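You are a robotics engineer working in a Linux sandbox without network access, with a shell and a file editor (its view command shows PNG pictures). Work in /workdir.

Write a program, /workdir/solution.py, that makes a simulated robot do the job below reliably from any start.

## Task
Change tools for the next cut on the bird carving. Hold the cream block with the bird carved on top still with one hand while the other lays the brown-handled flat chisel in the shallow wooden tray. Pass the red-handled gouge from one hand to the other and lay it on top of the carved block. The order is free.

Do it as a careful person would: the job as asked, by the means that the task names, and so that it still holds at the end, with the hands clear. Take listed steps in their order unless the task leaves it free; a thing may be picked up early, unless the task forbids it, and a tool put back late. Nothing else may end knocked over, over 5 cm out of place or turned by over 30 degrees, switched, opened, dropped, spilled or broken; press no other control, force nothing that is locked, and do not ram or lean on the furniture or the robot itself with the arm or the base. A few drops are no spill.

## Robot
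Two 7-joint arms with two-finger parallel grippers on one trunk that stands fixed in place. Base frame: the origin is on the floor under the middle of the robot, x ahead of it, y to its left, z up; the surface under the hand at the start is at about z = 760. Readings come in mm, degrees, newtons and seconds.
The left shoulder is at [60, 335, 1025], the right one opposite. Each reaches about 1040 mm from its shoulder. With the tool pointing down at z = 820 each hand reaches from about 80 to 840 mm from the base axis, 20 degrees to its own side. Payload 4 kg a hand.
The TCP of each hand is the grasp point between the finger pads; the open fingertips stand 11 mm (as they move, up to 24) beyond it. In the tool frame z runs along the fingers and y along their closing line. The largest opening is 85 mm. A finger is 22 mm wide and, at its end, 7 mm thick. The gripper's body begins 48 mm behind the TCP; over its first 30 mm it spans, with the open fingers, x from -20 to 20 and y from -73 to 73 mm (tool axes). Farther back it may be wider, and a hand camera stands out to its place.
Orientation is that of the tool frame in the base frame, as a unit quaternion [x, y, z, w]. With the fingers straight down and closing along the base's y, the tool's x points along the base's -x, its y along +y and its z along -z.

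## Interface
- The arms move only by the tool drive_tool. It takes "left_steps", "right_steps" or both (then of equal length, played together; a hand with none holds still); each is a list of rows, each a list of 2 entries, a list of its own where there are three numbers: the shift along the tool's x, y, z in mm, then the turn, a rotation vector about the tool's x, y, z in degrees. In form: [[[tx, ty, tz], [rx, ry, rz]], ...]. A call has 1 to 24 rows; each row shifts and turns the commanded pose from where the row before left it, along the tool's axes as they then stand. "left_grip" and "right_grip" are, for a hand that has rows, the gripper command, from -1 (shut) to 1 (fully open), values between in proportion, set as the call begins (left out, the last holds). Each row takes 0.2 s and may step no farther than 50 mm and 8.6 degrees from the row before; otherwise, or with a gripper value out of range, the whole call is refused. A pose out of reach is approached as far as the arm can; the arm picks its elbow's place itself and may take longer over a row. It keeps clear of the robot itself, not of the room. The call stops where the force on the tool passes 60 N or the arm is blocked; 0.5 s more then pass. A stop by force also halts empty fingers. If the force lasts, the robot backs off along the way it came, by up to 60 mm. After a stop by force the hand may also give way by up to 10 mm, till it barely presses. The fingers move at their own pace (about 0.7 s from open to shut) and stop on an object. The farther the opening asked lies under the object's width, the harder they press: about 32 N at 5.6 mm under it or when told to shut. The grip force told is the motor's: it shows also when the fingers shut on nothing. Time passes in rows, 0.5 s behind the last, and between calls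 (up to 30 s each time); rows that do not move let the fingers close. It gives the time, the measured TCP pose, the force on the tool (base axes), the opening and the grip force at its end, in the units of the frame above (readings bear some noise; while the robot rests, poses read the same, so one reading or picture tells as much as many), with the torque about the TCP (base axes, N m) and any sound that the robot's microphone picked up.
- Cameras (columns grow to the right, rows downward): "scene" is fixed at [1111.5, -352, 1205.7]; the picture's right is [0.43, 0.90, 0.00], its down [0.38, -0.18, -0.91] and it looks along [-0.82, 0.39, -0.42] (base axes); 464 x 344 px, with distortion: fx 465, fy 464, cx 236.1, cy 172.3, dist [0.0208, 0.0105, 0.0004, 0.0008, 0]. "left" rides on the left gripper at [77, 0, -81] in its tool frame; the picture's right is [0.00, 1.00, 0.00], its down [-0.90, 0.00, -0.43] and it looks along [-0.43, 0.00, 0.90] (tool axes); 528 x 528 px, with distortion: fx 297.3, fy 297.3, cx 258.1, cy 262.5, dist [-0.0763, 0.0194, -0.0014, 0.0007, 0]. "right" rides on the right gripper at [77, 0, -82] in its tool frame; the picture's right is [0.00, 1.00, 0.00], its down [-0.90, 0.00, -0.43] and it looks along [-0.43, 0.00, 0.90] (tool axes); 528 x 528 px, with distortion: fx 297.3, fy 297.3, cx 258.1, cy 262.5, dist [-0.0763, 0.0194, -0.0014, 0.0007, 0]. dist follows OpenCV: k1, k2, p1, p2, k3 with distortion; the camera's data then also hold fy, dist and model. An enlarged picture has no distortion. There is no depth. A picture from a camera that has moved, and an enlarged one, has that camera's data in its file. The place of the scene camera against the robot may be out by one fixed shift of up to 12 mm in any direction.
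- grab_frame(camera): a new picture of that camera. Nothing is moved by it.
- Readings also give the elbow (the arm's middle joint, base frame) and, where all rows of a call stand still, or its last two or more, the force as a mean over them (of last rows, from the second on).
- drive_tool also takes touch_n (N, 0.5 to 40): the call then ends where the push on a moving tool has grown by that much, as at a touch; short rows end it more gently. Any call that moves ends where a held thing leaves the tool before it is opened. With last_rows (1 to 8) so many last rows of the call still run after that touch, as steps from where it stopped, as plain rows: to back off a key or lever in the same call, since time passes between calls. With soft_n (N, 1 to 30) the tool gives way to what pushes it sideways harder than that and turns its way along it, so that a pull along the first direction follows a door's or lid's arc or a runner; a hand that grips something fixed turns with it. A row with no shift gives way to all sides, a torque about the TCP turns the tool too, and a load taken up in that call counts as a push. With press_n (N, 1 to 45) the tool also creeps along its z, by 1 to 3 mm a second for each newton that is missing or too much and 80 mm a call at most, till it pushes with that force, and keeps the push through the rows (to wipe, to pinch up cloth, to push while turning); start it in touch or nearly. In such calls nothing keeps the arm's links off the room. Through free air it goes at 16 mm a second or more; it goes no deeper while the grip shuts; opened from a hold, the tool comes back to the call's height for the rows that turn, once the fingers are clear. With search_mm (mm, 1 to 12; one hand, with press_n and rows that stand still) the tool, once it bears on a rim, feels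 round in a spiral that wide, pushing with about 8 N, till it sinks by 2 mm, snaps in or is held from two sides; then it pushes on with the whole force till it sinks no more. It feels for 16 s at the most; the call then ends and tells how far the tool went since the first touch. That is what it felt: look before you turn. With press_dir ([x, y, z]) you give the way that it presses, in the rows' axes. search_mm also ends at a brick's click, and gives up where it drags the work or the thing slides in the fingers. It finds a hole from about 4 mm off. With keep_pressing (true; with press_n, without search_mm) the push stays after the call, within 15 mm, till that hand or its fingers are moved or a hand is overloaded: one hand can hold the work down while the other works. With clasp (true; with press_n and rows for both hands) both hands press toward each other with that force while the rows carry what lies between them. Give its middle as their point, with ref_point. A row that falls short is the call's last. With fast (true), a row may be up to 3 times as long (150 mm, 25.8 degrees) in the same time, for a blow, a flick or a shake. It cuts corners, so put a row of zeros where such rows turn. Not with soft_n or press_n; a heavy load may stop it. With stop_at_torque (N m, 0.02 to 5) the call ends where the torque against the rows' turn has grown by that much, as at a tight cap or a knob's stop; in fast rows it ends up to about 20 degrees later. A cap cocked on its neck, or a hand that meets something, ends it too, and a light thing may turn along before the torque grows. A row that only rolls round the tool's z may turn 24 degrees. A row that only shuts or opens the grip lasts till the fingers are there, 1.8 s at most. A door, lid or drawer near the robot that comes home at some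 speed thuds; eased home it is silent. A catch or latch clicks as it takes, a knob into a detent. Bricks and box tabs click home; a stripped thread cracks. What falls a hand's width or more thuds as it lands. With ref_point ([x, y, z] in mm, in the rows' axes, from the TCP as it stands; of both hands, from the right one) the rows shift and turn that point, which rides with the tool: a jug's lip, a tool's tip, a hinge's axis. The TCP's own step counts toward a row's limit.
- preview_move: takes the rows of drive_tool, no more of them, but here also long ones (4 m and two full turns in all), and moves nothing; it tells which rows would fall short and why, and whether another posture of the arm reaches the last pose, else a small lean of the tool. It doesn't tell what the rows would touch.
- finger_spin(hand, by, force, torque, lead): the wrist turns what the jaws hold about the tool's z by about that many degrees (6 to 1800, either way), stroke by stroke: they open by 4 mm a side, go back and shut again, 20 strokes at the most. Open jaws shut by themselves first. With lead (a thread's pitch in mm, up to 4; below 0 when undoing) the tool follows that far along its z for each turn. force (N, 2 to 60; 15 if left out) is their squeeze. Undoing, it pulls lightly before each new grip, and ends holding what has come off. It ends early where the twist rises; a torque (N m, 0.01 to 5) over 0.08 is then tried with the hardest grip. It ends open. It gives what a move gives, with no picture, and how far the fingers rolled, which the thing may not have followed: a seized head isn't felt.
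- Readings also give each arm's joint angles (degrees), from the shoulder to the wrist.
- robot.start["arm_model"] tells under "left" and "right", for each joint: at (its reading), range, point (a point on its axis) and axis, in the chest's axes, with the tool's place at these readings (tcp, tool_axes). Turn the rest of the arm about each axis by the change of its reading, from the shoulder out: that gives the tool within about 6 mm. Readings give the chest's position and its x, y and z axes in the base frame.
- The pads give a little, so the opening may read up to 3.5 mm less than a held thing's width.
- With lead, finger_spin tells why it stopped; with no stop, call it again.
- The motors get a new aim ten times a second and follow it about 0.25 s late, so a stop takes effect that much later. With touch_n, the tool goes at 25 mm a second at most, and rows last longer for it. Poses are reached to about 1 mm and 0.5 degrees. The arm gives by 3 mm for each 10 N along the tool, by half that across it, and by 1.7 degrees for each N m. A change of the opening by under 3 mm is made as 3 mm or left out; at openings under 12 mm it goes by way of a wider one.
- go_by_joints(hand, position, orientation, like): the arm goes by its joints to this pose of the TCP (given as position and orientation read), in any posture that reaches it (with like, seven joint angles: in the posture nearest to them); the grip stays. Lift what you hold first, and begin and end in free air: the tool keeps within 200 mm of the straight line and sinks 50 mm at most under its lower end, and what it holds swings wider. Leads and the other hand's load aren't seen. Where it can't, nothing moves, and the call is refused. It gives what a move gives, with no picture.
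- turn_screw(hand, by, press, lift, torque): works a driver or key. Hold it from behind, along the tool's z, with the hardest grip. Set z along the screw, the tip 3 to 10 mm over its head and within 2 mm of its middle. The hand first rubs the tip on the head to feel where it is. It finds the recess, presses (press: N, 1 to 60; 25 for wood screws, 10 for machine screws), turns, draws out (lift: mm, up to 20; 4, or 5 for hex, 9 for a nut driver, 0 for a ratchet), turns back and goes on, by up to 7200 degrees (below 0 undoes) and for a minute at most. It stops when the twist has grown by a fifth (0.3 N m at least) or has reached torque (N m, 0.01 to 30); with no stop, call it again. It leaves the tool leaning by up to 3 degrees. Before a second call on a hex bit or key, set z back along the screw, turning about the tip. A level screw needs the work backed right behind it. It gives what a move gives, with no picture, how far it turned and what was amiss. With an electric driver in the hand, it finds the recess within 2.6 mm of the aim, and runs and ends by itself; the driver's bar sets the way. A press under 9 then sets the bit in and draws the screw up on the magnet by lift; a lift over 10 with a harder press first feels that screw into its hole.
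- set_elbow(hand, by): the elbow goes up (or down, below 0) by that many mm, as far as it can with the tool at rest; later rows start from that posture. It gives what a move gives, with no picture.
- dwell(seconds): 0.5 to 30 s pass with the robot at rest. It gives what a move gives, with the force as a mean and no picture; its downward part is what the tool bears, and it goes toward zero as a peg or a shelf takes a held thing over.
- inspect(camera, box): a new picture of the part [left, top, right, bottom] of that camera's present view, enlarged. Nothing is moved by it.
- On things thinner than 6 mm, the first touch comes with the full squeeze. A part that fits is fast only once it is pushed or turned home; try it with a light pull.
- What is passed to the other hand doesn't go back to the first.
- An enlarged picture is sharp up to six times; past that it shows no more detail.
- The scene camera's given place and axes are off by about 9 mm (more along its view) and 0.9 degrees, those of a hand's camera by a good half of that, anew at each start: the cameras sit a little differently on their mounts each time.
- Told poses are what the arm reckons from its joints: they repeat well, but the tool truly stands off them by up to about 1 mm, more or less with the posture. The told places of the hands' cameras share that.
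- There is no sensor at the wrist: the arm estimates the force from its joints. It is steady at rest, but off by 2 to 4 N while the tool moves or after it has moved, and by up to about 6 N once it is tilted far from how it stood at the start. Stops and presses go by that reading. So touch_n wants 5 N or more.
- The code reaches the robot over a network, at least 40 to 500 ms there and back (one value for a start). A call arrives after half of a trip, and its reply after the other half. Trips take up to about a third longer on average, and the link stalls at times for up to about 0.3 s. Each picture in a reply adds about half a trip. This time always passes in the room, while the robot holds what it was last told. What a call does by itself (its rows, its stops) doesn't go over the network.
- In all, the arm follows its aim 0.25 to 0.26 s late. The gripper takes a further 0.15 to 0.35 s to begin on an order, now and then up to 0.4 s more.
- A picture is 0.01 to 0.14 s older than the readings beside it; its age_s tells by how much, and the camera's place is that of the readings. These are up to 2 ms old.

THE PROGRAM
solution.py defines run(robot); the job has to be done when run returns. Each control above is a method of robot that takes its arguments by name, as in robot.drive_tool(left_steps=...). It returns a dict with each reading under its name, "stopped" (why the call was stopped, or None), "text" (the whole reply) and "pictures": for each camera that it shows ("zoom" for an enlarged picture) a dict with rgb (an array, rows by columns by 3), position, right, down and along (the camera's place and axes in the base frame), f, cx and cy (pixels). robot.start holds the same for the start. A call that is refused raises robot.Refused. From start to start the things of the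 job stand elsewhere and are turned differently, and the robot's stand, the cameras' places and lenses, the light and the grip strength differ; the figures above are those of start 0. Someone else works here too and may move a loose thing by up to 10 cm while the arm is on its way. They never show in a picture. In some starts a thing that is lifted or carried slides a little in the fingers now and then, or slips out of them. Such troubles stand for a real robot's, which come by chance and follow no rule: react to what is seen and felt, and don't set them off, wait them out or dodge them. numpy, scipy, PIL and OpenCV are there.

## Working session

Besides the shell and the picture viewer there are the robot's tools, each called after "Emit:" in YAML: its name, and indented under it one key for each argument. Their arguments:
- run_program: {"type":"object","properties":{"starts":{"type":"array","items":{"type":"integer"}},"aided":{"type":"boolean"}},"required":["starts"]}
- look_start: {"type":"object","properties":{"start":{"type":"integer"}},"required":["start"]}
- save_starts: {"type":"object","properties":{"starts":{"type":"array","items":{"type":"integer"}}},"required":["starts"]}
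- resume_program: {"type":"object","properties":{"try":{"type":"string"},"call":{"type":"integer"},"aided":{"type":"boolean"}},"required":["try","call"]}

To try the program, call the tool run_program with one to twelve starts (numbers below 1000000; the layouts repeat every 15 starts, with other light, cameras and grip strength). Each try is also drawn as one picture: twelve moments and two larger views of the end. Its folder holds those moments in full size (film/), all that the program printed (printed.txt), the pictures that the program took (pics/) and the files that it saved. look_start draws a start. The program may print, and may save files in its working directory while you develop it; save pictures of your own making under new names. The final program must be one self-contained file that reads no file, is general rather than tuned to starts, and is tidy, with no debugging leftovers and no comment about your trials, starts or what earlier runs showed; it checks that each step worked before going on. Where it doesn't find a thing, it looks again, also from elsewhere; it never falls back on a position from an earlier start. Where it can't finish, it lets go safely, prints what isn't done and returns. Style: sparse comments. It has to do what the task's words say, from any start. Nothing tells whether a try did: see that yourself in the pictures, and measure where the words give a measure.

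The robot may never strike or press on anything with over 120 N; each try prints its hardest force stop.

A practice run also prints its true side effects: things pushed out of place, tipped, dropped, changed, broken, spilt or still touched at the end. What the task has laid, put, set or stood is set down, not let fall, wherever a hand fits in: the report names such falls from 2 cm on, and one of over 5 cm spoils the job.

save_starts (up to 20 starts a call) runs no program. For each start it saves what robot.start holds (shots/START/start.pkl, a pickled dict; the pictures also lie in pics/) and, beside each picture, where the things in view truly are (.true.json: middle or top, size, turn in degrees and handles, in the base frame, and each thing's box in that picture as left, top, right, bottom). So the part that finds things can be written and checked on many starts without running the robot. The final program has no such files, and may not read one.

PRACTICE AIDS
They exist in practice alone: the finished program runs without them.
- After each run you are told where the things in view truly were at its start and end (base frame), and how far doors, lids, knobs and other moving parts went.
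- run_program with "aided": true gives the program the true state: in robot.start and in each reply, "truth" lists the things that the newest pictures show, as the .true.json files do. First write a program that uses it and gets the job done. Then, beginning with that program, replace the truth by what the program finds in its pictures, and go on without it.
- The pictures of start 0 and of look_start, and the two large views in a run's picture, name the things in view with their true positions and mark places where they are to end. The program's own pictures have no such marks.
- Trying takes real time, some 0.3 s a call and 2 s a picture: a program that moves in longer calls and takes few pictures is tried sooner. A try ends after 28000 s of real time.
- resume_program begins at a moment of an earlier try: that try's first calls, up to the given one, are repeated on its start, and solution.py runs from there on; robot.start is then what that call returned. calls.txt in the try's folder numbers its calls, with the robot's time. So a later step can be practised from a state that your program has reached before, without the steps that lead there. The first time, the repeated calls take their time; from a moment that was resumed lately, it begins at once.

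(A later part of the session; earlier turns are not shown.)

Emit:
run_program:
  starts: [218,219,220,221,222,223,224,225]
  aided: false

```text
start 218: the program ran to its end; ended at 240 s after 118 calls; force stops 0; side effects: none; picture: runs/023_start218/film.png
truly, at the start (base frame, mm): carved bird block middle [736.0, -199.0, 791.0], turned 98.0 degrees; flat chisel middle [609.0, 21.0, 771.0], turned -25.0 degrees; tool tray top [402.0, -141.0, 765.0], turned -170.0 degrees; narrow gouge middle [447.0, 80.0, 771.0], turned -179.0 degrees; rubber carving mat middle [630.0, -335.0, 761.0], turned -87.0 degrees; wood chip middle [690.0, 20.0, 761.0], turned -90.0 degrees; wood chip middle [680.0, -24.0, 761.0], turned -91.0 degrees; amplifier power switch middle [729.0, -489.0, 823.0], turned to -22.0 degrees (shut -22.0, open 22.0); art brush middle [575.0, -550.0, 765.0], turned -87.0 degrees; sanding block middle [615.0, 335.0, 775.0], turned -10.0 degrees; wide gouge middle [394.0, -96.0, 776.0], turned -168.0 degrees; source knob middle [732.0, -539.0, 822.0], turned to 0.0 degrees (shut 0.0, open 70.0); tool tray middle [402.0, -141.0, 771.0], turned -170.0 degrees; eraser middle [780.0, -380.0, 766.0], turned -70.0 degrees; volume knob middle [735.0, -595.0, 822.0], turned to 0.0 degrees (shut 0.0, open 270.0); amplifier middle [750.0, -550.0, 787.0], turned -90.0 degrees
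truly, at the end (base frame, mm): carved bird block middle [736.0, -199.0, 791.0], turned 98.0 degrees; flat chisel middle [406.0, -157.0, 776.0], turned 10.0 degrees; tool tray top [402.0, -141.0, 765.0], turned -170.0 degrees; narrow gouge middle [736.0, -200.0, 832.0], turned 8.0 degrees; sanding block middle [615.0, 335.0, 775.0], turned -10.0 degrees; rubber carving mat middle [630.0, -335.0, 761.0], turned -87.0 degrees; tool tray middle [402.0, -141.0, 771.0], turned -170.0 degrees; art brush middle [575.0, -550.0, 765.0], turned -87.0 degrees; wide gouge middle [394.0, -96.0, 776.0], turned -168.0 degrees; amplifier power switch middle [729.0, -489.0, 823.0], turned to -22.0 degrees (shut -22.0, open 22.0); source knob middle [732.0, -539.0, 822.0], turned to 0.0 degrees (shut 0.0, open 70.0); volume knob middle [735.0, -595.0, 822.0], turned to 0.0 degrees (shut 0.0, open 270.0)
truly, parts that move: amplifier power switch turns from -22 (shut) to 22 (open) degrees: -22 at the start, -22 to -22 on the way, -22 at the end; source knob turns from 0 (shut) to 70 (open) degrees: 0 at the start, 0 to 0 on the way, 0 at the end; volume knob turns from 0 (shut) to 270 (open) degrees: 0 at the start, 0 to 0 on the way, 0 at the end; function key slides from 0 (shut) to 3 (open) mm: -0 at the start, -0 to -0 on the way, -0 at the end; alt key slides from 0 (shut) to 3 (open) mm: -0 at the start, -0 to -0 on the way, -0 at the end; control key slides from 0 (shut) to 3 (open) mm: -0 at the start, -0 to -0 on the way, -0 at the end; shift key slides from 0 (shut) to 3 (open) mm: -0 at the start, -0 to -0 on the way, -0 at the end; letter z key slides from 0 (shut) to 3 (open) mm: -0 at the start, -0 to -0 on the way, -0 at the end

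start 219: the program ran to its end; ended at 213 s after 117 calls; force stops 0; side effects: none; picture: runs/023_start219/film.png
truly, at the start (base frame, mm): carved bird block middle [768.0, -53.0, 791.0], turned -121.0 degrees; flat chisel middle [609.0, 71.0, 771.0], turned -25.0 degrees; tool tray top [407.0, -305.0, 765.0], turned 103.0 degrees; narrow gouge middle [360.0, 236.0, 771.0], turned 52.0 degrees; wide gouge middle [451.0, -295.0, 776.0], turned 105.0 degrees; tool tray middle [407.0, -305.0, 771.0], turned 103.0 degrees; rubber carving mat middle [630.0, -285.0, 761.0], turned -87.0 degrees; wood chip middle [690.0, 70.0, 761.0], turned -90.0 degrees; sanding block middle [615.0, 385.0, 775.0], turned -10.0 degrees; art brush middle [575.0, -500.0, 765.0], turned -87.0 degrees; eraser middle [780.0, -330.0, 766.0], turned -70.0 degrees; source knob middle [732.0, -489.0, 822.0], turned to 0.0 degrees (shut 0.0, open 70.0); alt key middle [840.0, 322.0, 776.0], slid to -0.0 (shut 0.0, open 3.0); pencil middle [836.0, -221.0, 764.0], turned -87.0 degrees; space bar middle [879.0, 261.0, 776.0], slid to -0.0 (shut 0.0, open 3.0); letter z key middle [852.0, 338.0, 778.0], slid to -0.0 (shut 0.0, open 3.0)
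truly, at the end (base frame, mm): carved bird block middle [769.0, -53.0, 791.0], turned -120.0 degrees; flat chisel middle [391.0, -309.0, 776.0], turned -77.0 degrees; tool tray top [407.0, -305.0, 765.0], turned 103.0 degrees; narrow gouge middle [767.0, -53.0, 832.0], turned 15.0 degrees; wide gouge middle [451.0, -295.0, 776.0], turned 105.0 degrees; tool tray middle [407.0, -305.0, 771.0], turned 103.0 degrees; sanding block middle [615.0, 385.0, 775.0], turned -10.0 degrees; art brush middle [575.0, -500.0, 765.0], turned -87.0 degrees; rubber carving mat middle [630.0, -285.0, 761.0], turned -87.0 degrees; amplifier power switch middle [729.0, -439.0, 823.0], turned to -22.0 degrees (shut -22.0, open 22.0); source knob middle [732.0, -489.0, 822.0], turned to 0.0 degrees (shut 0.0, open 70.0); volume knob middle [735.0, -545.0, 822.0], turned to 0.0 degrees (shut 0.0, open 270.0); amplifier middle [750.0, -500.0, 787.0], turned -90.0 degrees; speaker plug middle [777.0, -553.0, 826.0], turned -90.0 degrees
truly, parts that move: source knob turns from 0 (shut) to 70 (open) degrees: 0 at the start, 0 to 0 on the way, 0 at the end; alt key slides from 0 (shut) to 3 (open) mm: -0 at the start, -0 to -0 on the way, -0 at the end; space bar slides from 0 (shut) to 3 (open) mm: -0 at the start, -0 to -0 on the way, -0 at the end; letter z key slides from 0 (shut) to 3 (open) mm: -0 at the start, -0 to -0 on the way, -0 at the end; volume knob turns from 0 (shut) to 270 (open) degrees: 0 at the start, 0 to 0 on the way, 0 at the end; function key slides from 0 (shut) to 3 (open) mm: -0 at the start, -0 to -0 on the way, -0 at the end; control key slides from 0 (shut) to 3 (open) mm: -0 at the start, -0 to -0 on the way, -0 at the end; shift key slides from 0 (shut) to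 3 (open) mm: -0 at the start, -0 to -0 on the way, -0 at the end

start 220: the program ran to its end; ended at 251 s after 117 calls; force stops 0; side effects: none; picture: runs/023_start220/film.png
truly, at the start (base frame, mm): carved bird block middle [641.0, -226.0, 791.0], turned -180.0 degrees; flat chisel middle [559.0, -29.0, 771.0], turned -25.0 degrees; tool tray top [317.0, -8.0, 765.0], turned -170.0 degrees; narrow gouge middle [289.0, 189.0, 771.0], turned -170.0 degrees; rubber carving mat middle [580.0, -385.0, 761.0], turned -87.0 degrees; sanding block middle [565.0, 285.0, 775.0], turned -10.0 degrees; amplifier power switch middle [679.0, -539.0, 823.0], turned to -22.0 degrees (shut -22.0, open 22.0); wood chip middle [640.0, -30.0, 761.0], turned -90.0 degrees; eraser middle [730.0, -430.0, 766.0], turned -70.0 degrees; wood chip middle [648.0, -48.0, 761.0], turned -90.0 degrees; wood chip middle [647.0, -57.0, 761.0], turned -90.0 degrees; wide gouge middle [309.0, 36.0, 776.0], turned -168.0 degrees; source knob middle [682.0, -589.0, 822.0], turned to 0.0 degrees (shut 0.0, open 70.0); wood chip middle [630.0, -74.0, 761.0], turned -91.0 degrees; tool tray middle [317.0, -8.0, 771.0], turned -170.0 degrees; pencil middle [786.0, -321.0, 764.0], turned -87.0 degrees
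truly, at the end (base frame, mm): carved bird block middle [641.0, -226.0, 791.0], turned -180.0 degrees; flat chisel middle [322.0, -25.0, 776.0], turned 10.0 degrees; tool tray top [317.0, -8.0, 765.0], turned -170.0 degrees; narrow gouge middle [643.0, -228.0, 832.0], turned -90.0 degrees; sanding block middle [565.0, 285.0, 775.0], turned -10.0 degrees; rubber carving mat middle [580.0, -385.0, 761.0], turned -87.0 degrees; amplifier power switch middle [679.0, -539.0, 823.0], turned to -22.0 degrees (shut -22.0, open 22.0); art brush middle [525.0, -600.0, 765.0], turned -87.0 degrees; source knob middle [682.0, -589.0, 822.0], turned to 0.0 degrees (shut 0.0, open 70.0); eraser middle [730.0, -430.0, 766.0], turned -70.0 degrees; plain basswood block middle [760.0, 475.0, 791.0], turned -82.0 degrees; leather strop middle [590.0, 644.0, 767.0], turned 6.0 degrees; amplifier middle [700.0, -600.0, 787.0], turned -90.0 degrees; control key middle [765.0, 262.0, 776.0], slid to -0.0 (shut 0.0, open 3.0)
truly, parts that move: amplifier power switch turns from -22 (shut) to 22 (open) degrees: -22 at the start, -22 to -22 on the way, -22 at the end; source knob turns from 0 (shut) to 70 (open) degrees: 0 at the start, 0 to 0 on the way, 0 at the end; control key slides from 0 (shut) to 3 (open) mm: -0 at the start, -0 to -0 on the way, -0 at the end; function key slides from 0 (shut) to 3 (open) mm: -0 at the start, -0 to -0 on the way, -0 at the end; alt key slides from 0 (shut) to 3 (open) mm: -0 at the start, -0 to -0 on the way, -0 at the end; shift key slides from 0 (shut) to 3 (open) mm: -0 at the start, -0 to -0 on the way, -0 at the end; volume knob turns from 0 (shut) to 270 (open) degrees: 0 at the start, 0 to 0 on the way, 0 at the end; letter z key slides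 from 0 (shut) to 3 (open) mm: -0 at the start, -0 to -0 on the way, -0 at the end

start 221: the program ran to its end; ended at 242 s after 117 calls; force stops 0; side effects: none; picture: runs/023_start221/film.png
truly, at the start (base frame, mm): carved bird block middle [753.0, -178.0, 791.0], turned 178.0 degrees; flat chisel middle [609.0, -29.0, 771.0], turned -25.0 degrees; tool tray top [401.0, -161.0, 765.0], turned -4.0 degrees; narrow gouge middle [449.0, 213.0, 771.0], turned -82.0 degrees; wide gouge middle [398.0, -206.0, 776.0], turned -2.0 degrees; tool tray middle [401.0, -161.0, 771.0], turned -4.0 degrees; rubber carving mat middle [630.0, -385.0, 761.0], turned -87.0 degrees; sanding block middle [615.0, 285.0, 775.0], turned -10.0 degrees; eraser middle [780.0, -430.0, 766.0], turned -70.0 degrees; art brush middle [575.0, -600.0, 765.0], turned -87.0 degrees
truly, at the end (base frame, mm): carved bird block middle [753.0, -178.0, 791.0], turned 178.0 degrees; flat chisel middle [403.0, -143.0, 776.0], turned -3.0 degrees; tool tray top [401.0, -161.0, 765.0], turned -4.0 degrees; narrow gouge middle [755.0, -177.0, 832.0], turned -3.0 degrees; wide gouge middle [398.0, -206.0, 776.0], turned -2.0 degrees; sanding block middle [615.0, 285.0, 775.0], turned -10.0 degrees; rubber carving mat middle [630.0, -385.0, 761.0], turned -87.0 degrees; tool tray middle [401.0, -161.0, 771.0], turned -4.0 degrees; art brush middle [575.0, -600.0, 765.0], turned -87.0 degrees; amplifier power switch middle [729.0, -539.0, 823.0], turned to -22.0 degrees (shut -22.0, open 22.0); source knob middle [732.0, -589.0, 822.0], turned to 0.0 degrees (shut 0.0, open 70.0)
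truly, parts that move: source knob turns from 0 (shut) to 70 (open) degrees: 0 at the start, 0 to 0 on the way, 0 at the end; control key slides from 0 (shut) to 3 (open) mm: -0 at the start, -0 to -0 on the way, -0 at the end; function key slides from 0 (shut) to 3 (open) mm: -0 at the start, -0 to -0 on the way, -0 at the end; alt key slides from 0 (shut) to 3 (open) mm: -0 at the start, -0 to -0 on the way, -0 at the end; shift key slides from 0 (shut) to 3 (open) mm: -0 at the start, -0 to -0 on the way, -0 at the end; letter z key slides from 0 (shut) to 3 (open) mm: -0 at the start, -0 to -0 on the way, -0 at the end; caps lock key slides from 0 (shut) to 3 (open) mm: -0 at the start, -0 to -0 on the way, -0 at the end; letter x key slides from 0 (shut) to 3 (open) mm: -0 at the start, -0 to -0 on the way, -0 at the end

start 222: the program ran to its end; ended at 236 s after 117 calls; force stops 0; side effects: none; picture: runs/023_start222/film.png
truly, at the start (base frame, mm): carved bird block middle [654.0, -205.0, 791.0], turned -162.0 degrees; flat chisel middle [609.0, -29.0, 771.0], turned -25.0 degrees; tool tray top [397.0, -279.0, 765.0], turned 13.0 degrees; narrow gouge middle [508.0, -121.0, 771.0], turned 8.0 degrees; wide gouge middle [407.0, -323.0, 776.0], turned 15.0 degrees; tool tray middle [397.0, -279.0, 771.0], turned 13.0 degrees; rubber carving mat middle [630.0, -385.0, 761.0], turned -87.0 degrees; amplifier power switch middle [729.0, -539.0, 823.0], turned to -22.0 degrees (shut -22.0, open 22.0); art brush middle [575.0, -600.0, 765.0], turned -87.0 degrees; eraser middle [780.0, -430.0, 766.0], turned -70.0 degrees; volume knob middle [735.0, -645.0, 822.0], turned to 0.0 degrees (shut 0.0, open 270.0); amplifier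 middle [750.0, -600.0, 787.0], turned -90.0 degrees
truly, at the end (base frame, mm): carved bird block middle [654.0, -205.0, 791.0], turned -162.0 degrees; flat chisel middle [393.0, -263.0, 776.0], turned 13.0 degrees; tool tray top [397.0, -279.0, 765.0], turned 13.0 degrees; narrow gouge middle [653.0, -206.0, 832.0], turned -72.0 degrees; wide gouge middle [407.0, -323.0, 776.0], turned 15.0 degrees; tool tray middle [397.0, -279.0, 771.0], turned 13.0 degrees; sanding block middle [615.0, 285.0, 775.0], turned -10.0 degrees; rubber carving mat middle [630.0, -385.0, 761.0], turned -87.0 degrees; art brush middle [575.0, -600.0, 765.0], turned -87.0 degrees; amplifier power switch middle [729.0, -539.0, 823.0], turned to -22.0 degrees (shut -22.0, open 22.0); source knob middle [732.0, -589.0, 822.0], turned to 0.0 degrees (shut 0.0, open 70.0)
truly, parts that move: amplifier power switch turns from -22 (shut) to 22 (open) degrees: -22 at the start, -22 to -22 on the way, -22 at the end; volume knob turns from 0 (shut) to 270 (open) degrees: 0 at the start, 0 to 0 on the way, 0 at the end; control key slides from 0 (shut) to 3 (open) mm: -0 at the start, -0 to -0 on the way, -0 at the end; function key slides from 0 (shut) to 3 (open) mm: -0 at the start, -0 to -0 on the way, -0 at the end; alt key slides from 0 (shut) to 3 (open) mm: -0 at the start, -0 to -0 on the way, -0 at the end; shift key slides from 0 (shut) to 3 (open) mm: -0 at the start, -0 to -0 on the way, -0 at the end; letter z key slides from 0 (shut) to 3 (open) mm: -0 at the start, -0 to -0 on the way, -0 at the end; letter x key slides from 0 (shut) to 3 (open) mm: -0 at the start, -0 to -0 on the way, -0 at the end

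start 223: the program ran to its end; ended at 249 s after 117 calls; force stops 0; side effects: none; picture: runs/023_start223/film.png
truly, at the start (base frame, mm): carved bird block middle [743.0, -242.0, 791.0], turned 174.0 degrees; flat chisel middle [609.0, -29.0, 771.0], turned -25.0 degrees; tool tray top [357.0, -374.0, 765.0], turned 112.0 degrees; narrow gouge middle [375.0, 44.0, 771.0], turned -118.0 degrees; wide gouge middle [399.0, -357.0, 776.0], turned 114.0 degrees; tool tray middle [357.0, -374.0, 771.0], turned 112.0 degrees; rubber carving mat middle [630.0, -385.0, 761.0], turned -87.0 degrees; art brush middle [575.0, -600.0, 765.0], turned -87.0 degrees; amplifier power switch middle [729.0, -539.0, 823.0], turned to -22.0 degrees (shut -22.0, open 22.0); source knob middle [732.0, -589.0, 822.0], turned to 0.0 degrees (shut 0.0, open 70.0); volume knob middle [735.0, -645.0, 822.0], turned to 0.0 degrees (shut 0.0, open 270.0); eraser middle [780.0, -430.0, 766.0], turned -70.0 degrees; amplifier middle [750.0, -600.0, 787.0], turned -90.0 degrees
truly, at the end (base frame, mm): carved bird block middle [743.0, -242.0, 791.0], turned 174.0 degrees; flat chisel middle [340.0, -382.0, 776.0], turned -69.0 degrees; tool tray top [357.0, -374.0, 765.0], turned 112.0 degrees; narrow gouge middle [745.0, -240.0, 832.0], turned -6.0 degrees; wide gouge middle [399.0, -357.0, 776.0], turned 114.0 degrees; tool tray middle [357.0, -374.0, 771.0], turned 112.0 degrees; sanding block middle [615.0, 285.0, 775.0], turned -10.0 degrees; rubber carving mat middle [630.0, -385.0, 761.0], turned -87.0 degrees; art brush middle [575.0, -600.0, 765.0], turned -87.0 degrees; amplifier power switch middle [729.0, -539.0, 823.0], turned to -22.0 degrees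 (shut -22.0, open 22.0); source knob middle [732.0, -589.0, 822.0], turned to 0.0 degrees (shut 0.0, open 70.0)
truly, parts that move: amplifier power switch turns from -22 (shut) to 22 (open) degrees: -22 at the start, -22 to -22 on the way, -22 at the end; source knob turns from 0 (shut) to 70 (open) degrees: 0 at the start, 0 to 0 on the way, 0 at the end; volume knob turns from 0 (shut) to 270 (open) degrees: 0 at the start, 0 to 0 on the way, 0 at the end; control key slides from 0 (shut) to 3 (open) mm: -0 at the start, -0 to -0 on the way, -0 at the end; function key slides from 0 (shut) to 3 (open) mm: -0 at the start, -0 to -0 on the way, -0 at the end; alt key slides from 0 (shut) to 3 (open) mm: -0 at the start, -0 to -0 on the way, -0 at the end; shift key slides from 0 (shut) to 3 (open) mm: -0 at the start, -0 to -0 on the way, -0 at the end; letter z key slides from 0 (shut) to 3 (open) mm: -0 at the start, -0 to -0 on the way, -0 at the end

start 224: the program ran to its end; ended at 363 s after 161 calls; force stops 0; side effects: none; picture: runs/023_start224/film.png
truly, at the start (base frame, mm): carved bird block middle [592.0, -193.0, 791.0], turned 175.0 degrees; flat chisel middle [609.0, 21.0, 771.0], turned -25.0 degrees; tool tray top [354.0, -140.0, 765.0], turned 74.0 degrees; narrow gouge middle [329.0, 242.0, 771.0], turned 52.0 degrees; wide gouge middle [397.0, -153.0, 776.0], turned 76.0 degrees; tool tray middle [354.0, -140.0, 771.0], turned 74.0 degrees; rubber carving mat middle [630.0, -335.0, 761.0], turned -87.0 degrees; sanding block middle [615.0, 335.0, 775.0], turned -10.0 degrees; amplifier power switch middle [729.0, -489.0, 823.0], turned to -22.0 degrees (shut -22.0, open 22.0); art brush middle [575.0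, -550.0, 765.0], turned -87.0 degrees; eraser middle [780.0, -380.0, 766.0], turned -70.0 degrees; control key middle [815.0, 312.0, 776.0], slid to -0.0 (shut 0.0, open 3.0); function key middle [827.0, 292.0, 776.0], slid to -0.0 (shut 0.0, open 3.0); alt key middle [840.0, 272.0, 776.0], slid to -0.0 (shut 0.0, open 3.0); shift key middle [836.0, 314.0, 778.0], slid to -0.0 (shut 0.0, open 3.0)
truly, at the end (base frame, mm): carved bird block middle [592.0, -193.0, 791.0], turned 175.0 degrees; flat chisel middle [337.0, -136.0, 776.0], turned -106.0 degrees; tool tray top [354.0, -140.0, 765.0], turned 74.0 degrees; narrow gouge middle [590.0, -193.0, 832.0], turned 85.0 degrees; sanding block middle [615.0, 335.0, 775.0], turned -10.0 degrees; rubber carving mat middle [630.0, -335.0, 761.0], turned -87.0 degrees; wide gouge middle [397.0, -153.0, 776.0], turned 76.0 degrees; tool tray middle [354.0, -140.0, 771.0], turned 74.0 degrees; art brush middle [575.0, -550.0, 765.0], turned -87.0 degrees; amplifier power switch middle [729.0, -489.0, 823.0], turned to -22.0 degrees (shut -22.0, open 22.0); source knob middle [732.0, -539.0, 822.0], turned to 0.0 degrees (shut 0.0, open 70.0); volume knob middle [735.0, -595.0, 822.0], turned to 0.0 degrees (shut 0.0, open 270.0)
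truly, parts that move: amplifier power switch turns from -22 (shut) to 22 (open) degrees: -22 at the start, -22 to -22 on the way, -22 at the end; control key slides from 0 (shut) to 3 (open) mm: -0 at the start, -0 to -0 on the way, -0 at the end; function key slides from 0 (shut) to 3 (open) mm: -0 at the start, -0 to -0 on the way, -0 at the end; alt key slides from 0 (shut) to 3 (open) mm: -0 at the start, -0 to -0 on the way, -0 at the end; shift key slides from 0 (shut) to 3 (open) mm: -0 at the start, -0 to -0 on the way, -0 at the end; volume knob turns from 0 (shut) to 270 (open) degrees: 0 at the start, 0 to 0 on the way, 0 at the end; letter z key slides from 0 (shut) to 3 (open) mm: -0 at the start, -0 to -0 on the way, -0 at the end; letter x key slides from 0 (shut) to 3 (open) mm: -0 at the start, -0 to -0 on the way, -0 at the end
With the chisel: the fingers missed the chisel.

start 225: the program ran to its end; ended at 269 s after 118 calls; force stops 0; side effects: none; picture: runs/023_start225/film.png
truly, at the start (base frame, mm): carved bird block middle [655.0, -143.0, 791.0], turned -179.0 degrees; flat chisel middle [659.0, 71.0, 771.0], turned -25.0 degrees; tool tray top [479.0, -210.0, 765.0], turned 9.0 degrees; narrow gouge middle [450.0, 86.0, 771.0], turned -88.0 degrees; wide gouge middle [486.0, -255.0, 776.0], turned 11.0 degrees; tool tray middle [479.0, -210.0, 771.0], turned 9.0 degrees; rubber carving mat middle [680.0, -285.0, 761.0], turned -87.0 degrees; art brush middle [625.0, -500.0, 765.0], turned -87.0 degrees; amplifier power switch middle [779.0, -439.0, 823.0], turned to -22.0 degrees (shut -22.0, open 22.0); source knob middle [782.0, -489.0, 822.0], turned to 0.0 degrees (shut 0.0, open 70.0); sanding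 block middle [665.0, 385.0, 775.0], turned -10.0 degrees
truly, at the end (base frame, mm): carved bird block middle [655.0, -143.0, 791.0], turned -179.0 degrees; flat chisel middle [475.0, -192.0, 776.0], turned 9.0 degrees; tool tray top [479.0, -210.0, 765.0], turned 9.0 degrees; narrow gouge middle [655.0, -143.0, 832.0], turned 2.0 degrees; wide gouge middle [486.0, -255.0, 776.0], turned 11.0 degrees; tool tray middle [479.0, -210.0, 771.0], turned 9.0 degrees; sanding block middle [665.0, 385.0, 775.0], turned -10.0 degrees; art brush middle [625.0, -500.0, 765.0], turned -87.0 degrees; rubber carving mat middle [680.0, -285.0, 761.0], turned -87.0 degrees; amplifier power switch middle [779.0, -439.0, 823.0], turned to -22.0 degrees (shut -22.0, open 22.0); source knob middle [782.0, -489.0, 822.0], turned to 0.0 degrees (shut 0.0, open 70.0)
truly, parts that move: amplifier power switch turns from -22 (shut) to 22 (open) degrees: -22 at the start, -22 to -22 on the way, -22 at the end; source knob turns from 0 (shut) to 70 (open) degrees: 0 at the start, 0 to 0 on the way, 0 at the end; control key slides from 0 (shut) to 3 (open) mm: -0 at the start, -0 to -0 on the way, -0 at the end; function key slides from 0 (shut) to 3 (open) mm: -0 at the start, -0 to -0 on the way, -0 at the end; alt key slides from 0 (shut) to 3 (open) mm: -0 at the start, -0 to -0 on the way, -0 at the end; volume knob turns from 0 (shut) to 270 (open) degrees: 0 at the start, 0 to 0 on the way, 0 at the end; shift key slides from 0 (shut) to 3 (open) mm: -0 at the start, -0 to -0 on the way, -0 at the end; space bar slides from 0 (shut) to 3 (open) mm: -0 at the start, -0 to -0 on the way, -0 at the end
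```

```bash
cd /workdir; md5sum solution.py keep_final.py runs/023_start225/solution.py; ls runs | tail -n 10
```

```text
1018d6db6c72f90a17342acdc2a85dc4  solution.py
1018d6db6c72f90a17342acdc2a85dc4  keep_final.py
1018d6db6c72f90a17342acdc2a85dc4  runs/023_start225/solution.py
021_start213
022_start213
023_start218
023_start219
023_start220
023_start221
023_start222
023_start223
023_start224
023_start225
```

Emit:
run_program:
  starts: [226,227,228,229,230,231,232]
  aided: false

```text
start 226: the program ran to its end; ended at 420 s after 183 calls; force stops 0; side effects: none; picture: runs/024_start226/film.png
truly, at the start (base frame, mm): carved bird block middle [659.0, -128.0, 791.0], turned -124.0 degrees; flat chisel middle [559.0, 71.0, 771.0], turned -25.0 degrees; tool tray top [327.0, -93.0, 765.0], turned 74.0 degrees; narrow gouge middle [349.0, 336.0, 771.0], turned 43.0 degrees; rubber carving mat middle [580.0, -285.0, 761.0], turned -87.0 degrees; wide gouge middle [370.0, -105.0, 776.0], turned 76.0 degrees; tool tray middle [327.0, -93.0, 771.0], turned 74.0 degrees; wood chip middle [640.0, 70.0, 761.0], turned -90.0 degrees; sanding block middle [565.0, 385.0, 775.0], turned -10.0 degrees; wood chip middle [630.0, 26.0, 761.0], turned -91.0 degrees; eraser middle [730.0, -330.0, 766.0], turned -70.0 degrees; source knob middle [682.0, -489.0, 822.0], turned to 0.0 degrees (shut 0.0, open 70.0); art brush middle [525.0, -500.0, 765.0], turned -87.0 degrees; pencil middle [786.0, -221.0, 764.0], turned -87.0 degrees; amplifier middle [700.0, -500.0, 787.0], turned -90.0 degrees; control key middle [765.0, 362.0, 776.0], slid to -0.0 (shut 0.0, open 3.0)
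truly, at the end (base frame, mm): carved bird block middle [659.0, -128.0, 791.0], turned -124.0 degrees; flat chisel middle [310.0, -88.0, 776.0], turned 73.0 degrees; tool tray top [327.0, -93.0, 765.0], turned 74.0 degrees; narrow gouge middle [660.0, -127.0, 832.0], turned 11.0 degrees; sanding block middle [565.0, 385.0, 775.0], turned -10.0 degrees; art brush middle [525.0, -500.0, 765.0], turned -87.0 degrees; rubber carving mat middle [580.0, -285.0, 761.0], turned -87.0 degrees; amplifier power switch middle [679.0, -439.0, 823.0], turned to -22.0 degrees (shut -22.0, open 22.0); source knob middle [682.0, -489.0, 822.0], turned to 0.0 degrees (shut 0.0, open 70.0); volume knob middle [685.0, -545.0, 822.0], turned to 0.0 degrees (shut 0.0, open 270.0); wide gouge middle [370.0, -105.0, 776.0], turned 76.0 degrees; amplifier middle [700.0, -500.0, 787.0], turned -90.0 degrees; tool tray middle [327.0, -93.0, 771.0], turned 74.0 degrees; speaker plug middle [727.0, -553.0, 826.0], turned -90.0 degrees; eraser middle [730.0, -330.0, 766.0], turned -70.0 degrees
truly, parts that move: source knob turns from 0 (shut) to 70 (open) degrees: 0 at the start, 0 to 0 on the way, 0 at the end; control key slides from 0 (shut) to 3 (open) mm: -0 at the start, -0 to -0 on the way, -0 at the end; volume knob turns from 0 (shut) to 270 (open) degrees: 0 at the start, 0 to 0 on the way, 0 at the end; function key slides from 0 (shut) to 3 (open) mm: -0 at the start, -0 to -0 on the way, -0 at the end; alt key slides from 0 (shut) to 3 (open) mm: -0 at the start, -0 to -0 on the way, -0 at the end; space bar slides from 0 (shut) to 3 (open) mm: -0 at the start, -0 to -0 on the way, -0 at the end; letter z key slides from 0 (shut) to 3 (open) mm: -0 at the start, -0 to -0 on the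 way, -0 at the end; letter x key slides from 0 (shut) to 3 (open) mm: -0 at the start, -0 to -0 on the way, -0 at the end
With the gouge: the gouge slipped out.
With the gouge: the gouge slipped out.

start 227: the program ran to its end; ended at 236 s after 118 calls; force stops 0; side effects: none; picture: runs/024_start227/film.png
truly, at the start (base frame, mm): carved bird block middle [816.0, -87.0, 791.0], turned 152.0 degrees; flat chisel middle [659.0, 21.0, 771.0], turned -25.0 degrees; tool tray top [486.0, -200.0, 765.0], turned -104.0 degrees; narrow gouge middle [458.0, 124.0, 771.0], turned 134.0 degrees; wide gouge middle [442.0, -189.0, 776.0], turned -102.0 degrees; tool tray middle [486.0, -200.0, 771.0], turned -104.0 degrees; sanding block middle [665.0, 335.0, 775.0], turned -10.0 degrees; rubber carving mat middle [680.0, -335.0, 761.0], turned -87.0 degrees
truly, at the end (base frame, mm): carved bird block middle [816.0, -87.0, 791.0], turned 152.0 degrees; flat chisel middle [502.0, -206.0, 776.0], turned -105.0 degrees; tool tray top [486.0, -200.0, 765.0], turned -104.0 degrees; narrow gouge middle [815.0, -88.0, 832.0], turned 62.0 degrees; wide gouge middle [442.0, -189.0, 776.0], turned -102.0 degrees; tool tray middle [486.0, -200.0, 771.0], turned -104.0 degrees; sanding block middle [665.0, 335.0, 775.0], turned -10.0 degrees; rubber carving mat middle [680.0, -335.0, 761.0], turned -87.0 degrees; art brush middle [625.0, -550.0, 765.0], turned -87.0 degrees; amplifier power switch middle [779.0, -489.0, 823.0], turned to -22.0 degrees (shut -22.0, open 22.0)
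truly, parts that move: control key slides from 0 (shut) to 3 (open) mm: -0 at the start, -0 to -0 on the way, -0 at the end; function key slides from 0 (shut) to 3 (open) mm: -0 at the start, -0 to -0 on the way, -0 at the end; alt key slides from 0 (shut) to 3 (open) mm: -0 at the start, -0 to -0 on the way, -0 at the end; shift key slides from 0 (shut) to 3 (open) mm: -0 at the start, -0 to -0 on the way, -0 at the end; letter z key slides from 0 (shut) to 3 (open) mm: -0 at the start, -0 to -0 on the way, -0 at the end; letter x key slides from 0 (shut) to 3 (open) mm: -0 at the start, -0 to -0 on the way, -0 at the end; amplifier power switch turns from -22 (shut) to 22 (open) degrees: -22 at the start, -22 to -22 on the way, -22 at the end; space bar slides from 0 (shut) to 3 (open) mm: -0 at the start, -0 to -0 on the way, -0 at the end

start 228: the program ran to its end; ended at 234 s after 117 calls; force stops 0; side effects: none; picture: runs/024_start228/film.png
truly, at the start (base frame, mm): carved bird block middle [597.0, 204.0, 791.0], turned -93.0 degrees; flat chisel middle [559.0, 71.0, 771.0], turned -25.0 degrees; tool tray top [330.0, 8.0, 765.0], turned 130.0 degrees; narrow gouge middle [413.0, 203.0, 771.0], turned -150.0 degrees; wide gouge middle [365.0, 37.0, 776.0], turned 132.0 degrees; tool tray middle [330.0, 8.0, 771.0], turned 130.0 degrees; sanding block middle [565.0, 385.0, 775.0], turned -10.0 degrees
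truly, at the end (base frame, mm): carved bird block middle [597.0, 204.0, 791.0], turned -93.0 degrees; flat chisel middle [314.0, -3.0, 776.0], turned -50.0 degrees; tool tray top [330.0, 8.0, 765.0], turned 130.0 degrees; narrow gouge middle [599.0, 206.0, 832.0], turned 42.0 degrees; sanding block middle [565.0, 385.0, 775.0], turned -10.0 degrees; art brush middle [525.0, -500.0, 765.0], turned -87.0 degrees; rubber carving mat middle [580.0, -285.0, 761.0], turned -87.0 degrees; amplifier power switch middle [679.0, -439.0, 823.0], turned to -22.0 degrees (shut -22.0, open 22.0); source knob middle [682.0, -489.0, 822.0], turned to 0.0 degrees (shut 0.0, open 70.0); volume knob middle [685.0, -545.0, 822.0], turned to 0.0 degrees (shut 0.0, open 270.0); amplifier middle [700.0, -500.0, 787.0], turned -90.0 degrees; speaker plug middle [727.0, -553.0, 826.0], turned -90.0 degrees; eraser middle [730.0, -330.0, 766.0], turned -70.0 degrees; wide gouge middle [365.0, 37.0, 776.0], turned 132.0 degrees
truly, parts that move: control key slides from 0 (shut) to 3 (open) mm: -0 at the start, -0 to -0 on the way, -0 at the end; function key slides from 0 (shut) to 3 (open) mm: -0 at the start, -0 to -0 on the way, -0 at the end; shift key slides from 0 (shut) to 3 (open) mm: -0 at the start, -0 to -0 on the way, -0 at the end; amplifier power switch turns from -22 (shut) to 22 (open) degrees: -22 at the start, -22 to -22 on the way, -22 at the end; source knob turns from 0 (shut) to 70 (open) degrees: 0 at the start, 0 to 0 on the way, 0 at the end; alt key slides from 0 (shut) to 3 (open) mm: -0 at the start, -0 to -0 on the way, -0 at the end; space bar slides from 0 (shut) to 3 (open) mm: -0 at the start, -0 to -0 on the way, -0 at the end; letter z key slides from 0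 (shut) to 3 (open) mm: -0 at the start, -0 to -0 on the way, -0 at the end

start 229: the program ran to its end; ended at 499 s after 260 calls; force stops 0; side effects: none; picture: runs/024_start229/film.png
truly, at the start (base frame, mm): carved bird block middle [713.0, -145.0, 791.0], turned -176.0 degrees; flat chisel middle [559.0, 21.0, 771.0], turned -25.0 degrees; tool tray top [479.0, -136.0, 765.0], turned -88.0 degrees; narrow gouge middle [309.0, 269.0, 771.0], turned -126.0 degrees; sanding block middle [565.0, 335.0, 775.0], turned -10.0 degrees; wide gouge middle [434.0, -138.0, 776.0], turned -86.0 degrees; tool tray middle [479.0, -136.0, 771.0], turned -88.0 degrees; wood chip middle [640.0, 20.0, 761.0], turned -90.0 degrees; control key middle [765.0, 312.0, 776.0], slid to -0.0 (shut 0.0, open 3.0); function key middle [777.0, 292.0, 776.0], slid to -0.0 (shut 0.0, open 3.0); wood chip middle [648.0, 2.0, 761.0], turned -90.0 degrees; alt key middle [790.0, 272.0, 776.0], slid to -0.0 (shut 0.0, open 3.0); shift key middle [786.0, 314.0, 778.0], slid to -0.0 (shut 0.0, open 3.0); wood chip middle [630.0, -24.0, 761.0], turned -91.0 degrees; rubber carving mat middle [580.0, -335.0, 761.0], turned -87.0 degrees; letter z key middle [802.0, 288.0, 778.0], slid to -0.0 (shut 0.0, open 3.0)
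truly, at the end (base frame, mm): carved bird block middle [713.0, -145.0, 791.0], turned -176.0 degrees; flat chisel middle [497.0, -136.0, 776.0], turned -88.0 degrees; tool tray top [479.0, -136.0, 765.0], turned -88.0 degrees; narrow gouge middle [713.0, -146.0, 832.0], turned 4.0 degrees; sanding block middle [565.0, 335.0, 775.0], turned -10.0 degrees; rubber carving mat middle [580.0, -335.0, 761.0], turned -87.0 degrees; wide gouge middle [434.0, -138.0, 776.0], turned -86.0 degrees; art brush middle [525.0, -550.0, 765.0], turned -87.0 degrees; amplifier power switch middle [679.0, -489.0, 823.0], turned to -22.0 degrees (shut -22.0, open 22.0); tool tray middle [479.0, -136.0, 771.0], turned -88.0 degrees; source knob middle [682.0, -539.0, 822.0], turned to 0.0 degrees (shut 0.0, open 70.0); volume knob middle [685.0, -595.0, 822.0], turned to 0.0 degrees (shut 0.0, open 270.0); amplifier middle [700.0, -550.0, 787.0], turned -90.0 degrees; control key middle [765.0, 312.0, 776.0], slid to -0.0 (shut 0.0, open 3.0); speaker plug middle [727.0, -603.0, 826.0], turned -90.0 degrees; plain basswood block middle [760.0, 525.0, 791.0], turned -82.0 degrees
truly, parts that move: control key slides from 0 (shut) to 3 (open) mm: -0 at the start, -0 to -0 on the way, -0 at the end; function key slides from 0 (shut) to 3 (open) mm: -0 at the start, -0 to -0 on the way, -0 at the end; alt key slides from 0 (shut) to 3 (open) mm: -0 at the start, -0 to -0 on the way, -0 at the end; shift key slides from 0 (shut) to 3 (open) mm: -0 at the start, -0 to -0 on the way, -0 at the end; letter z key slides from 0 (shut) to 3 (open) mm: -0 at the start, -0 to -0 on the way, -0 at the end; amplifier power switch turns from -22 (shut) to 22 (open) degrees: -22 at the start, -22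 to -22 on the way, -22 at the end; source knob turns from 0 (shut) to 70 (open) degrees: 0 at the start, 0 to 0 on the way, 0 at the end; volume knob turns from 0 (shut) to 270 (open) degrees: 0 at the start, 0 to 0 on the way, 0 at the end
With the chisel: the fingers missed the chisel.
With the gouge: the gouge slipped out.
With the gouge: the gouge slipped out.
With the gouge: the gouge slipped out.

start 230: the program ran to its end; ended at 243 s after 117 calls; force stops 0; side effects: none; picture: runs/024_start230/film.png
truly, at the start (base frame, mm): carved bird block middle [620.0, 154.0, 791.0], turned 86.0 degrees; flat chisel middle [559.0, 21.0, 771.0], turned -25.0 degrees; tool tray top [331.0, -309.0, 765.0], turned 12.0 degrees; narrow gouge middle [445.0, 192.0, 771.0], turned 148.0 degrees; sanding block middle [565.0, 335.0, 775.0], turned -10.0 degrees; tool tray middle [331.0, -309.0, 771.0], turned 12.0 degrees; wide gouge middle [340.0, -353.0, 776.0], turned 14.0 degrees; rubber carving mat middle [580.0, -335.0, 761.0], turned -87.0 degrees; wood chip middle [640.0, 20.0, 761.0], turned -90.0 degrees; control key middle [765.0, 312.0, 776.0], slid to -0.0 (shut 0.0, open 3.0); function key middle [777.0, 292.0, 776.0], slid to -0.0 (shut 0.0, open 3.0); shift key middle [786.0, 314.0, 778.0], slid to -0.0 (shut 0.0, open 3.0); alt key middle [790.0, 272.0, 776.0], slid to -0.0 (shut 0.0, open 3.0); caps lock key middle [799.0, 328.0, 779.0], slid to -0.0 (shut 0.0, open 3.0); letter z key middle [802.0, 288.0, 778.0], slid to -0.0 (shut 0.0, open 3.0)
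truly, at the end (base frame, mm): carved bird block middle [620.0, 154.0, 791.0], turned 86.0 degrees; flat chisel middle [326.0, -290.0, 776.0], turned -170.0 degrees; tool tray top [331.0, -309.0, 765.0], turned 12.0 degrees; narrow gouge middle [619.0, 153.0, 832.0], turned 86.0 degrees; wide gouge middle [340.0, -353.0, 776.0], turned 14.0 degrees; tool tray middle [331.0, -309.0, 771.0], turned 12.0 degrees; sanding block middle [565.0, 335.0, 775.0], turned -10.0 degrees; rubber carving mat middle [580.0, -335.0, 761.0], turned -87.0 degrees; amplifier power switch middle [679.0, -489.0, 823.0], turned to -22.0 degrees (shut -22.0, open 22.0); art brush middle [525.0, -550.0, 765.0], turned -87.0 degrees; source knob middle [682.0, -539.0, 822.0], turned to 0.0 degrees (shut 0.0, open 70.0); volume knob middle [685.0, -595.0, 822.0], turned to 0.0 degrees (shut 0.0, open 270.0); eraser middle [730.0, -380.0, 766.0], turned -70.0 degrees; amplifier middle [700.0, -550.0, 787.0], turned -90.0 degrees; speaker plug middle [727.0, -603.0, 826.0], turned -90.0 degrees; plain basswood block middle [760.0, 525.0, 791.0], turned -82.0 degrees
truly, parts that move: control key slides from 0 (shut) to 3 (open) mm: -0 at the start, -0 to -0 on the way, -0 at the end; function key slides from 0 (shut) to 3 (open) mm: -0 at the start, -0 to -0 on the way, -0 at the end; shift key slides from 0 (shut) to 3 (open) mm: -0 at the start, -0 to -0 on the way, -0 at the end; alt key slides from 0 (shut) to 3 (open) mm: -0 at the start, -0 to -0 on the way, -0 at the end; caps lock key slides from 0 (shut) to 3 (open) mm: -0 at the start, -0 to -0 on the way, -0 at the end; letter z key slides from 0 (shut) to 3 (open) mm: -0 at the start, -0 to -0 on the way, -0 at the end; amplifier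 power switch turns from -22 (shut) to 22 (open) degrees: -22 at the start, -22 to -22 on the way, -22 at the end; source knob turns from 0 (shut) to 70 (open) degrees: 0 at the start, 0 to 0 on the way, 0 at the end

start 231: the program ran to its end; ended at 408 s after 195 calls; force stops 0; side effects: none; picture: runs/024_start231/film.png
truly, at the start (base frame, mm): carved bird block middle [549.0, -243.0, 791.0], turned -63.0 degrees; flat chisel middle [559.0, -29.0, 771.0], turned -25.0 degrees; tool tray top [381.0, -150.0, 765.0], turned -100.0 degrees; narrow gouge middle [336.0, 202.0, 771.0], turned 30.0 degrees; rubber carving mat middle [580.0, -385.0, 761.0], turned -87.0 degrees; sanding block middle [565.0, 285.0, 775.0], turned -10.0 degrees; wood chip middle [640.0, -30.0, 761.0], turned -90.0 degrees; wood chip middle [648.0, -48.0, 761.0], turned -90.0 degrees; wood chip middle [647.0, -57.0, 761.0], turned -90.0 degrees; wood chip middle [630.0, -74.0, 761.0], turned -91.0 degrees; source knob middle [682.0, -589.0, 822.0], turned to 0.0 degrees (shut 0.0, open 70.0); eraser middle [730.0, -430.0, 766.0], turned -70.0 degrees; art brush middle [525.0, -600.0, 765.0], turned -87.0 degrees; control key middle [765.0, 262.0, 776.0], slid to -0.0 (shut 0.0, open 3.0); function key middle [777.0, 242.0, 776.0], slid to -0.0 (shut 0.0, open 3.0); alt key middle [790.0, 222.0, 776.0], slid to -0.0 (shut 0.0, open 3.0)
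truly, at the end (base frame, mm): carved bird block middle [549.0, -243.0, 791.0], turned -63.0 degrees; flat chisel middle [398.0, -151.0, 776.0], turned -100.0 degrees; tool tray top [381.0, -150.0, 765.0], turned -100.0 degrees; narrow gouge middle [549.0, -244.0, 832.0], turned -63.0 degrees; sanding block middle [565.0, 285.0, 775.0], turned -10.0 degrees; rubber carving mat middle [580.0, -385.0, 761.0], turned -87.0 degrees; wide gouge middle [337.0, -142.0, 776.0], turned -98.0 degrees; tool tray middle [381.0, -150.0, 771.0], turned -100.0 degrees; amplifier power switch middle [679.0, -539.0, 823.0], turned to -22.0 degrees (shut -22.0, open 22.0); art brush middle [525.0, -600.0, 765.0], turned -87.0 degrees; eraser middle [730.0, -430.0, 766.0], turned -70.0 degrees; plain basswood block middle [760.0, 475.0, 791.0], turned -82.0 degrees; leather strop middle [590.0, 644.0, 767.0], turned 6.0 degrees; amplifier middle [700.0, -600.0, 787.0], turned -90.0 degrees; control key middle [765.0, 262.0, 776.0], slid to -0.0 (shut 0.0, open 3.0)
truly, parts that move: source knob turns from 0 (shut) to 70 (open) degrees: 0 at the start, 0 to 0 on the way, 0 at the end; control key slides from 0 (shut) to 3 (open) mm: -0 at the start, -0 to -0 on the way, -0 at the end; function key slides from 0 (shut) to 3 (open) mm: -0 at the start, -0 to -0 on the way, -0 at the end; alt key slides from 0 (shut) to 3 (open) mm: -0 at the start, -0 to -0 on the way, -0 at the end; shift key slides from 0 (shut) to 3 (open) mm: -0 at the start, -0 to -0 on the way, -0 at the end; volume knob turns from 0 (shut) to 270 (open) degrees: 0 at the start, 0 to 0 on the way, 0 at the end; letter z key slides from 0 (shut) to 3 (open) mm: -0 at the start, -0 to -0 on the way, -0 at the end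; caps lock key slides from 0 (shut) to 3 (open) mm: -0 at the start, -0 to -0 on the way, -0 at the end
With the chisel: the chisel slipped out.
With the gouge: the gouge slipped out.

start 232: the program ran to its end; ended at 283 s after 117 calls; force stops 0; side effects: none; picture: runs/024_start232/film.png
truly, at the start (base frame, mm): carved bird block middle [740.0, -157.0, 791.0], turned -129.0 degrees; flat chisel middle [609.0, 21.0, 771.0], turned -25.0 degrees; tool tray top [424.0, -311.0, 765.0], turned 158.0 degrees; narrow gouge middle [333.0, 117.0, 771.0], turned 113.0 degrees; wide gouge middle [441.0, -269.0, 776.0], turned 160.0 degrees; tool tray middle [424.0, -311.0, 771.0], turned 158.0 degrees; wood chip middle [690.0, 20.0, 761.0], turned -90.0 degrees; wood chip middle [680.0, -24.0, 761.0], turned -91.0 degrees; rubber carving mat middle [630.0, -335.0, 761.0], turned -87.0 degrees; sanding block middle [615.0, 335.0, 775.0], turned -10.0 degrees; wood chip middle [865.0, 10.0, 761.0], turned -90.0 degrees; art brush middle [575.0, -550.0, 765.0], turned -87.0 degrees; eraser middle [780.0, -380.0, 766.0], turned -70.0 degrees; alt key middle [840.0, 272.0, 776.0], slid to -0.0 (shut 0.0, open 3.0); function key middle [827.0, 292.0, 776.0], slid to -0.0 (shut 0.0, open 3.0); control key middle [815.0, 312.0, 776.0], slid to -0.0 (shut 0.0, open 3.0)
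truly, at the end (base frame, mm): carved bird block middle [740.0, -157.0, 791.0], turned -129.0 degrees; flat chisel middle [417.0, -329.0, 776.0], turned -21.0 degrees; tool tray top [424.0, -311.0, 765.0], turned 158.0 degrees; narrow gouge middle [740.0, -156.0, 832.0], turned 51.0 degrees; tool tray middle [424.0, -311.0, 771.0], turned 158.0 degrees; wide gouge middle [441.0, -269.0, 776.0], turned 160.0 degrees; sanding block middle [615.0, 335.0, 775.0], turned -10.0 degrees; rubber carving mat middle [630.0, -335.0, 761.0], turned -87.0 degrees; art brush middle [575.0, -550.0, 765.0], turned -87.0 degrees; amplifier power switch middle [729.0, -489.0, 823.0], turned to -22.0 degrees (shut -22.0, open 22.0); source knob middle [732.0, -539.0, 822.0], turned to 0.0 degrees (shut 0.0, open 70.0); volume knob middle [735.0, -595.0, 822.0], turned to 0.0 degrees (shut 0.0, open 270.0)
truly, parts that move: alt key slides from 0 (shut) to 3 (open) mm: -0 at the start, -0 to -0 on the way, -0 at the end; function key slides from 0 (shut) to 3 (open) mm: -0 at the start, -0 to -0 on the way, -0 at the end; control key slides from 0 (shut) to 3 (open) mm: -0 at the start, -0 to -0 on the way, -0 at the end; source knob turns from 0 (shut) to 70 (open) degrees: 0 at the start, 0 to 0 on the way, 0 at the end; volume knob turns from 0 (shut) to 270 (open) degrees: 0 at the start, 0 to 0 on the way, 0 at the end; shift key slides from 0 (shut) to 3 (open) mm: -0 at the start, -0 to -0 on the way, -0 at the end; letter z key slides from 0 (shut) to 3 (open) mm: -0 at the start, -0 to -0 on the way, -0 at the end; letter x key slides from 0 (shut) to 3 (open) mm: -0 at the start, -0 to -0 on the way, -0 at the end
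```

```bash
cd /workdir; md5sum solution.py runs/024_start232/solution.py; grep -n "pickle\|truth\|open(" solution.py | grep -v "rig.open\|def open"; for d in runs/023_start* runs/024_start*; do echo "$d: $(tr '\n' '|' < $d/printed.txt 2>/dev/null)"; done
```

```text
1018d6db6c72f90a17342acdc2a85dc4  solution.py
1018d6db6c72f90a17342acdc2a85dc4  runs/024_start232/solution.py
runs/023_start218: 
runs/023_start219: 
runs/023_start220: 
runs/023_start221: 
runs/023_start222: 
runs/023_start223: 
runs/023_start224: With the chisel: the fingers missed the chisel.|
runs/023_start225: 
runs/024_start226: With the gouge: the gouge slipped out.|With the gouge: the gouge slipped out.|
runs/024_start227: 
runs/024_start228: 
runs/024_start229: With the chisel: the fingers missed the chisel.|With the gouge: the gouge slipped out.|With the gouge: the gouge slipped out.|With the gouge: the gouge slipped out.|
runs/024_start230: 
runs/024_start231: With the chisel: the chisel slipped out.|With the gouge: the gouge slipped out.|
runs/024_start232: 
```

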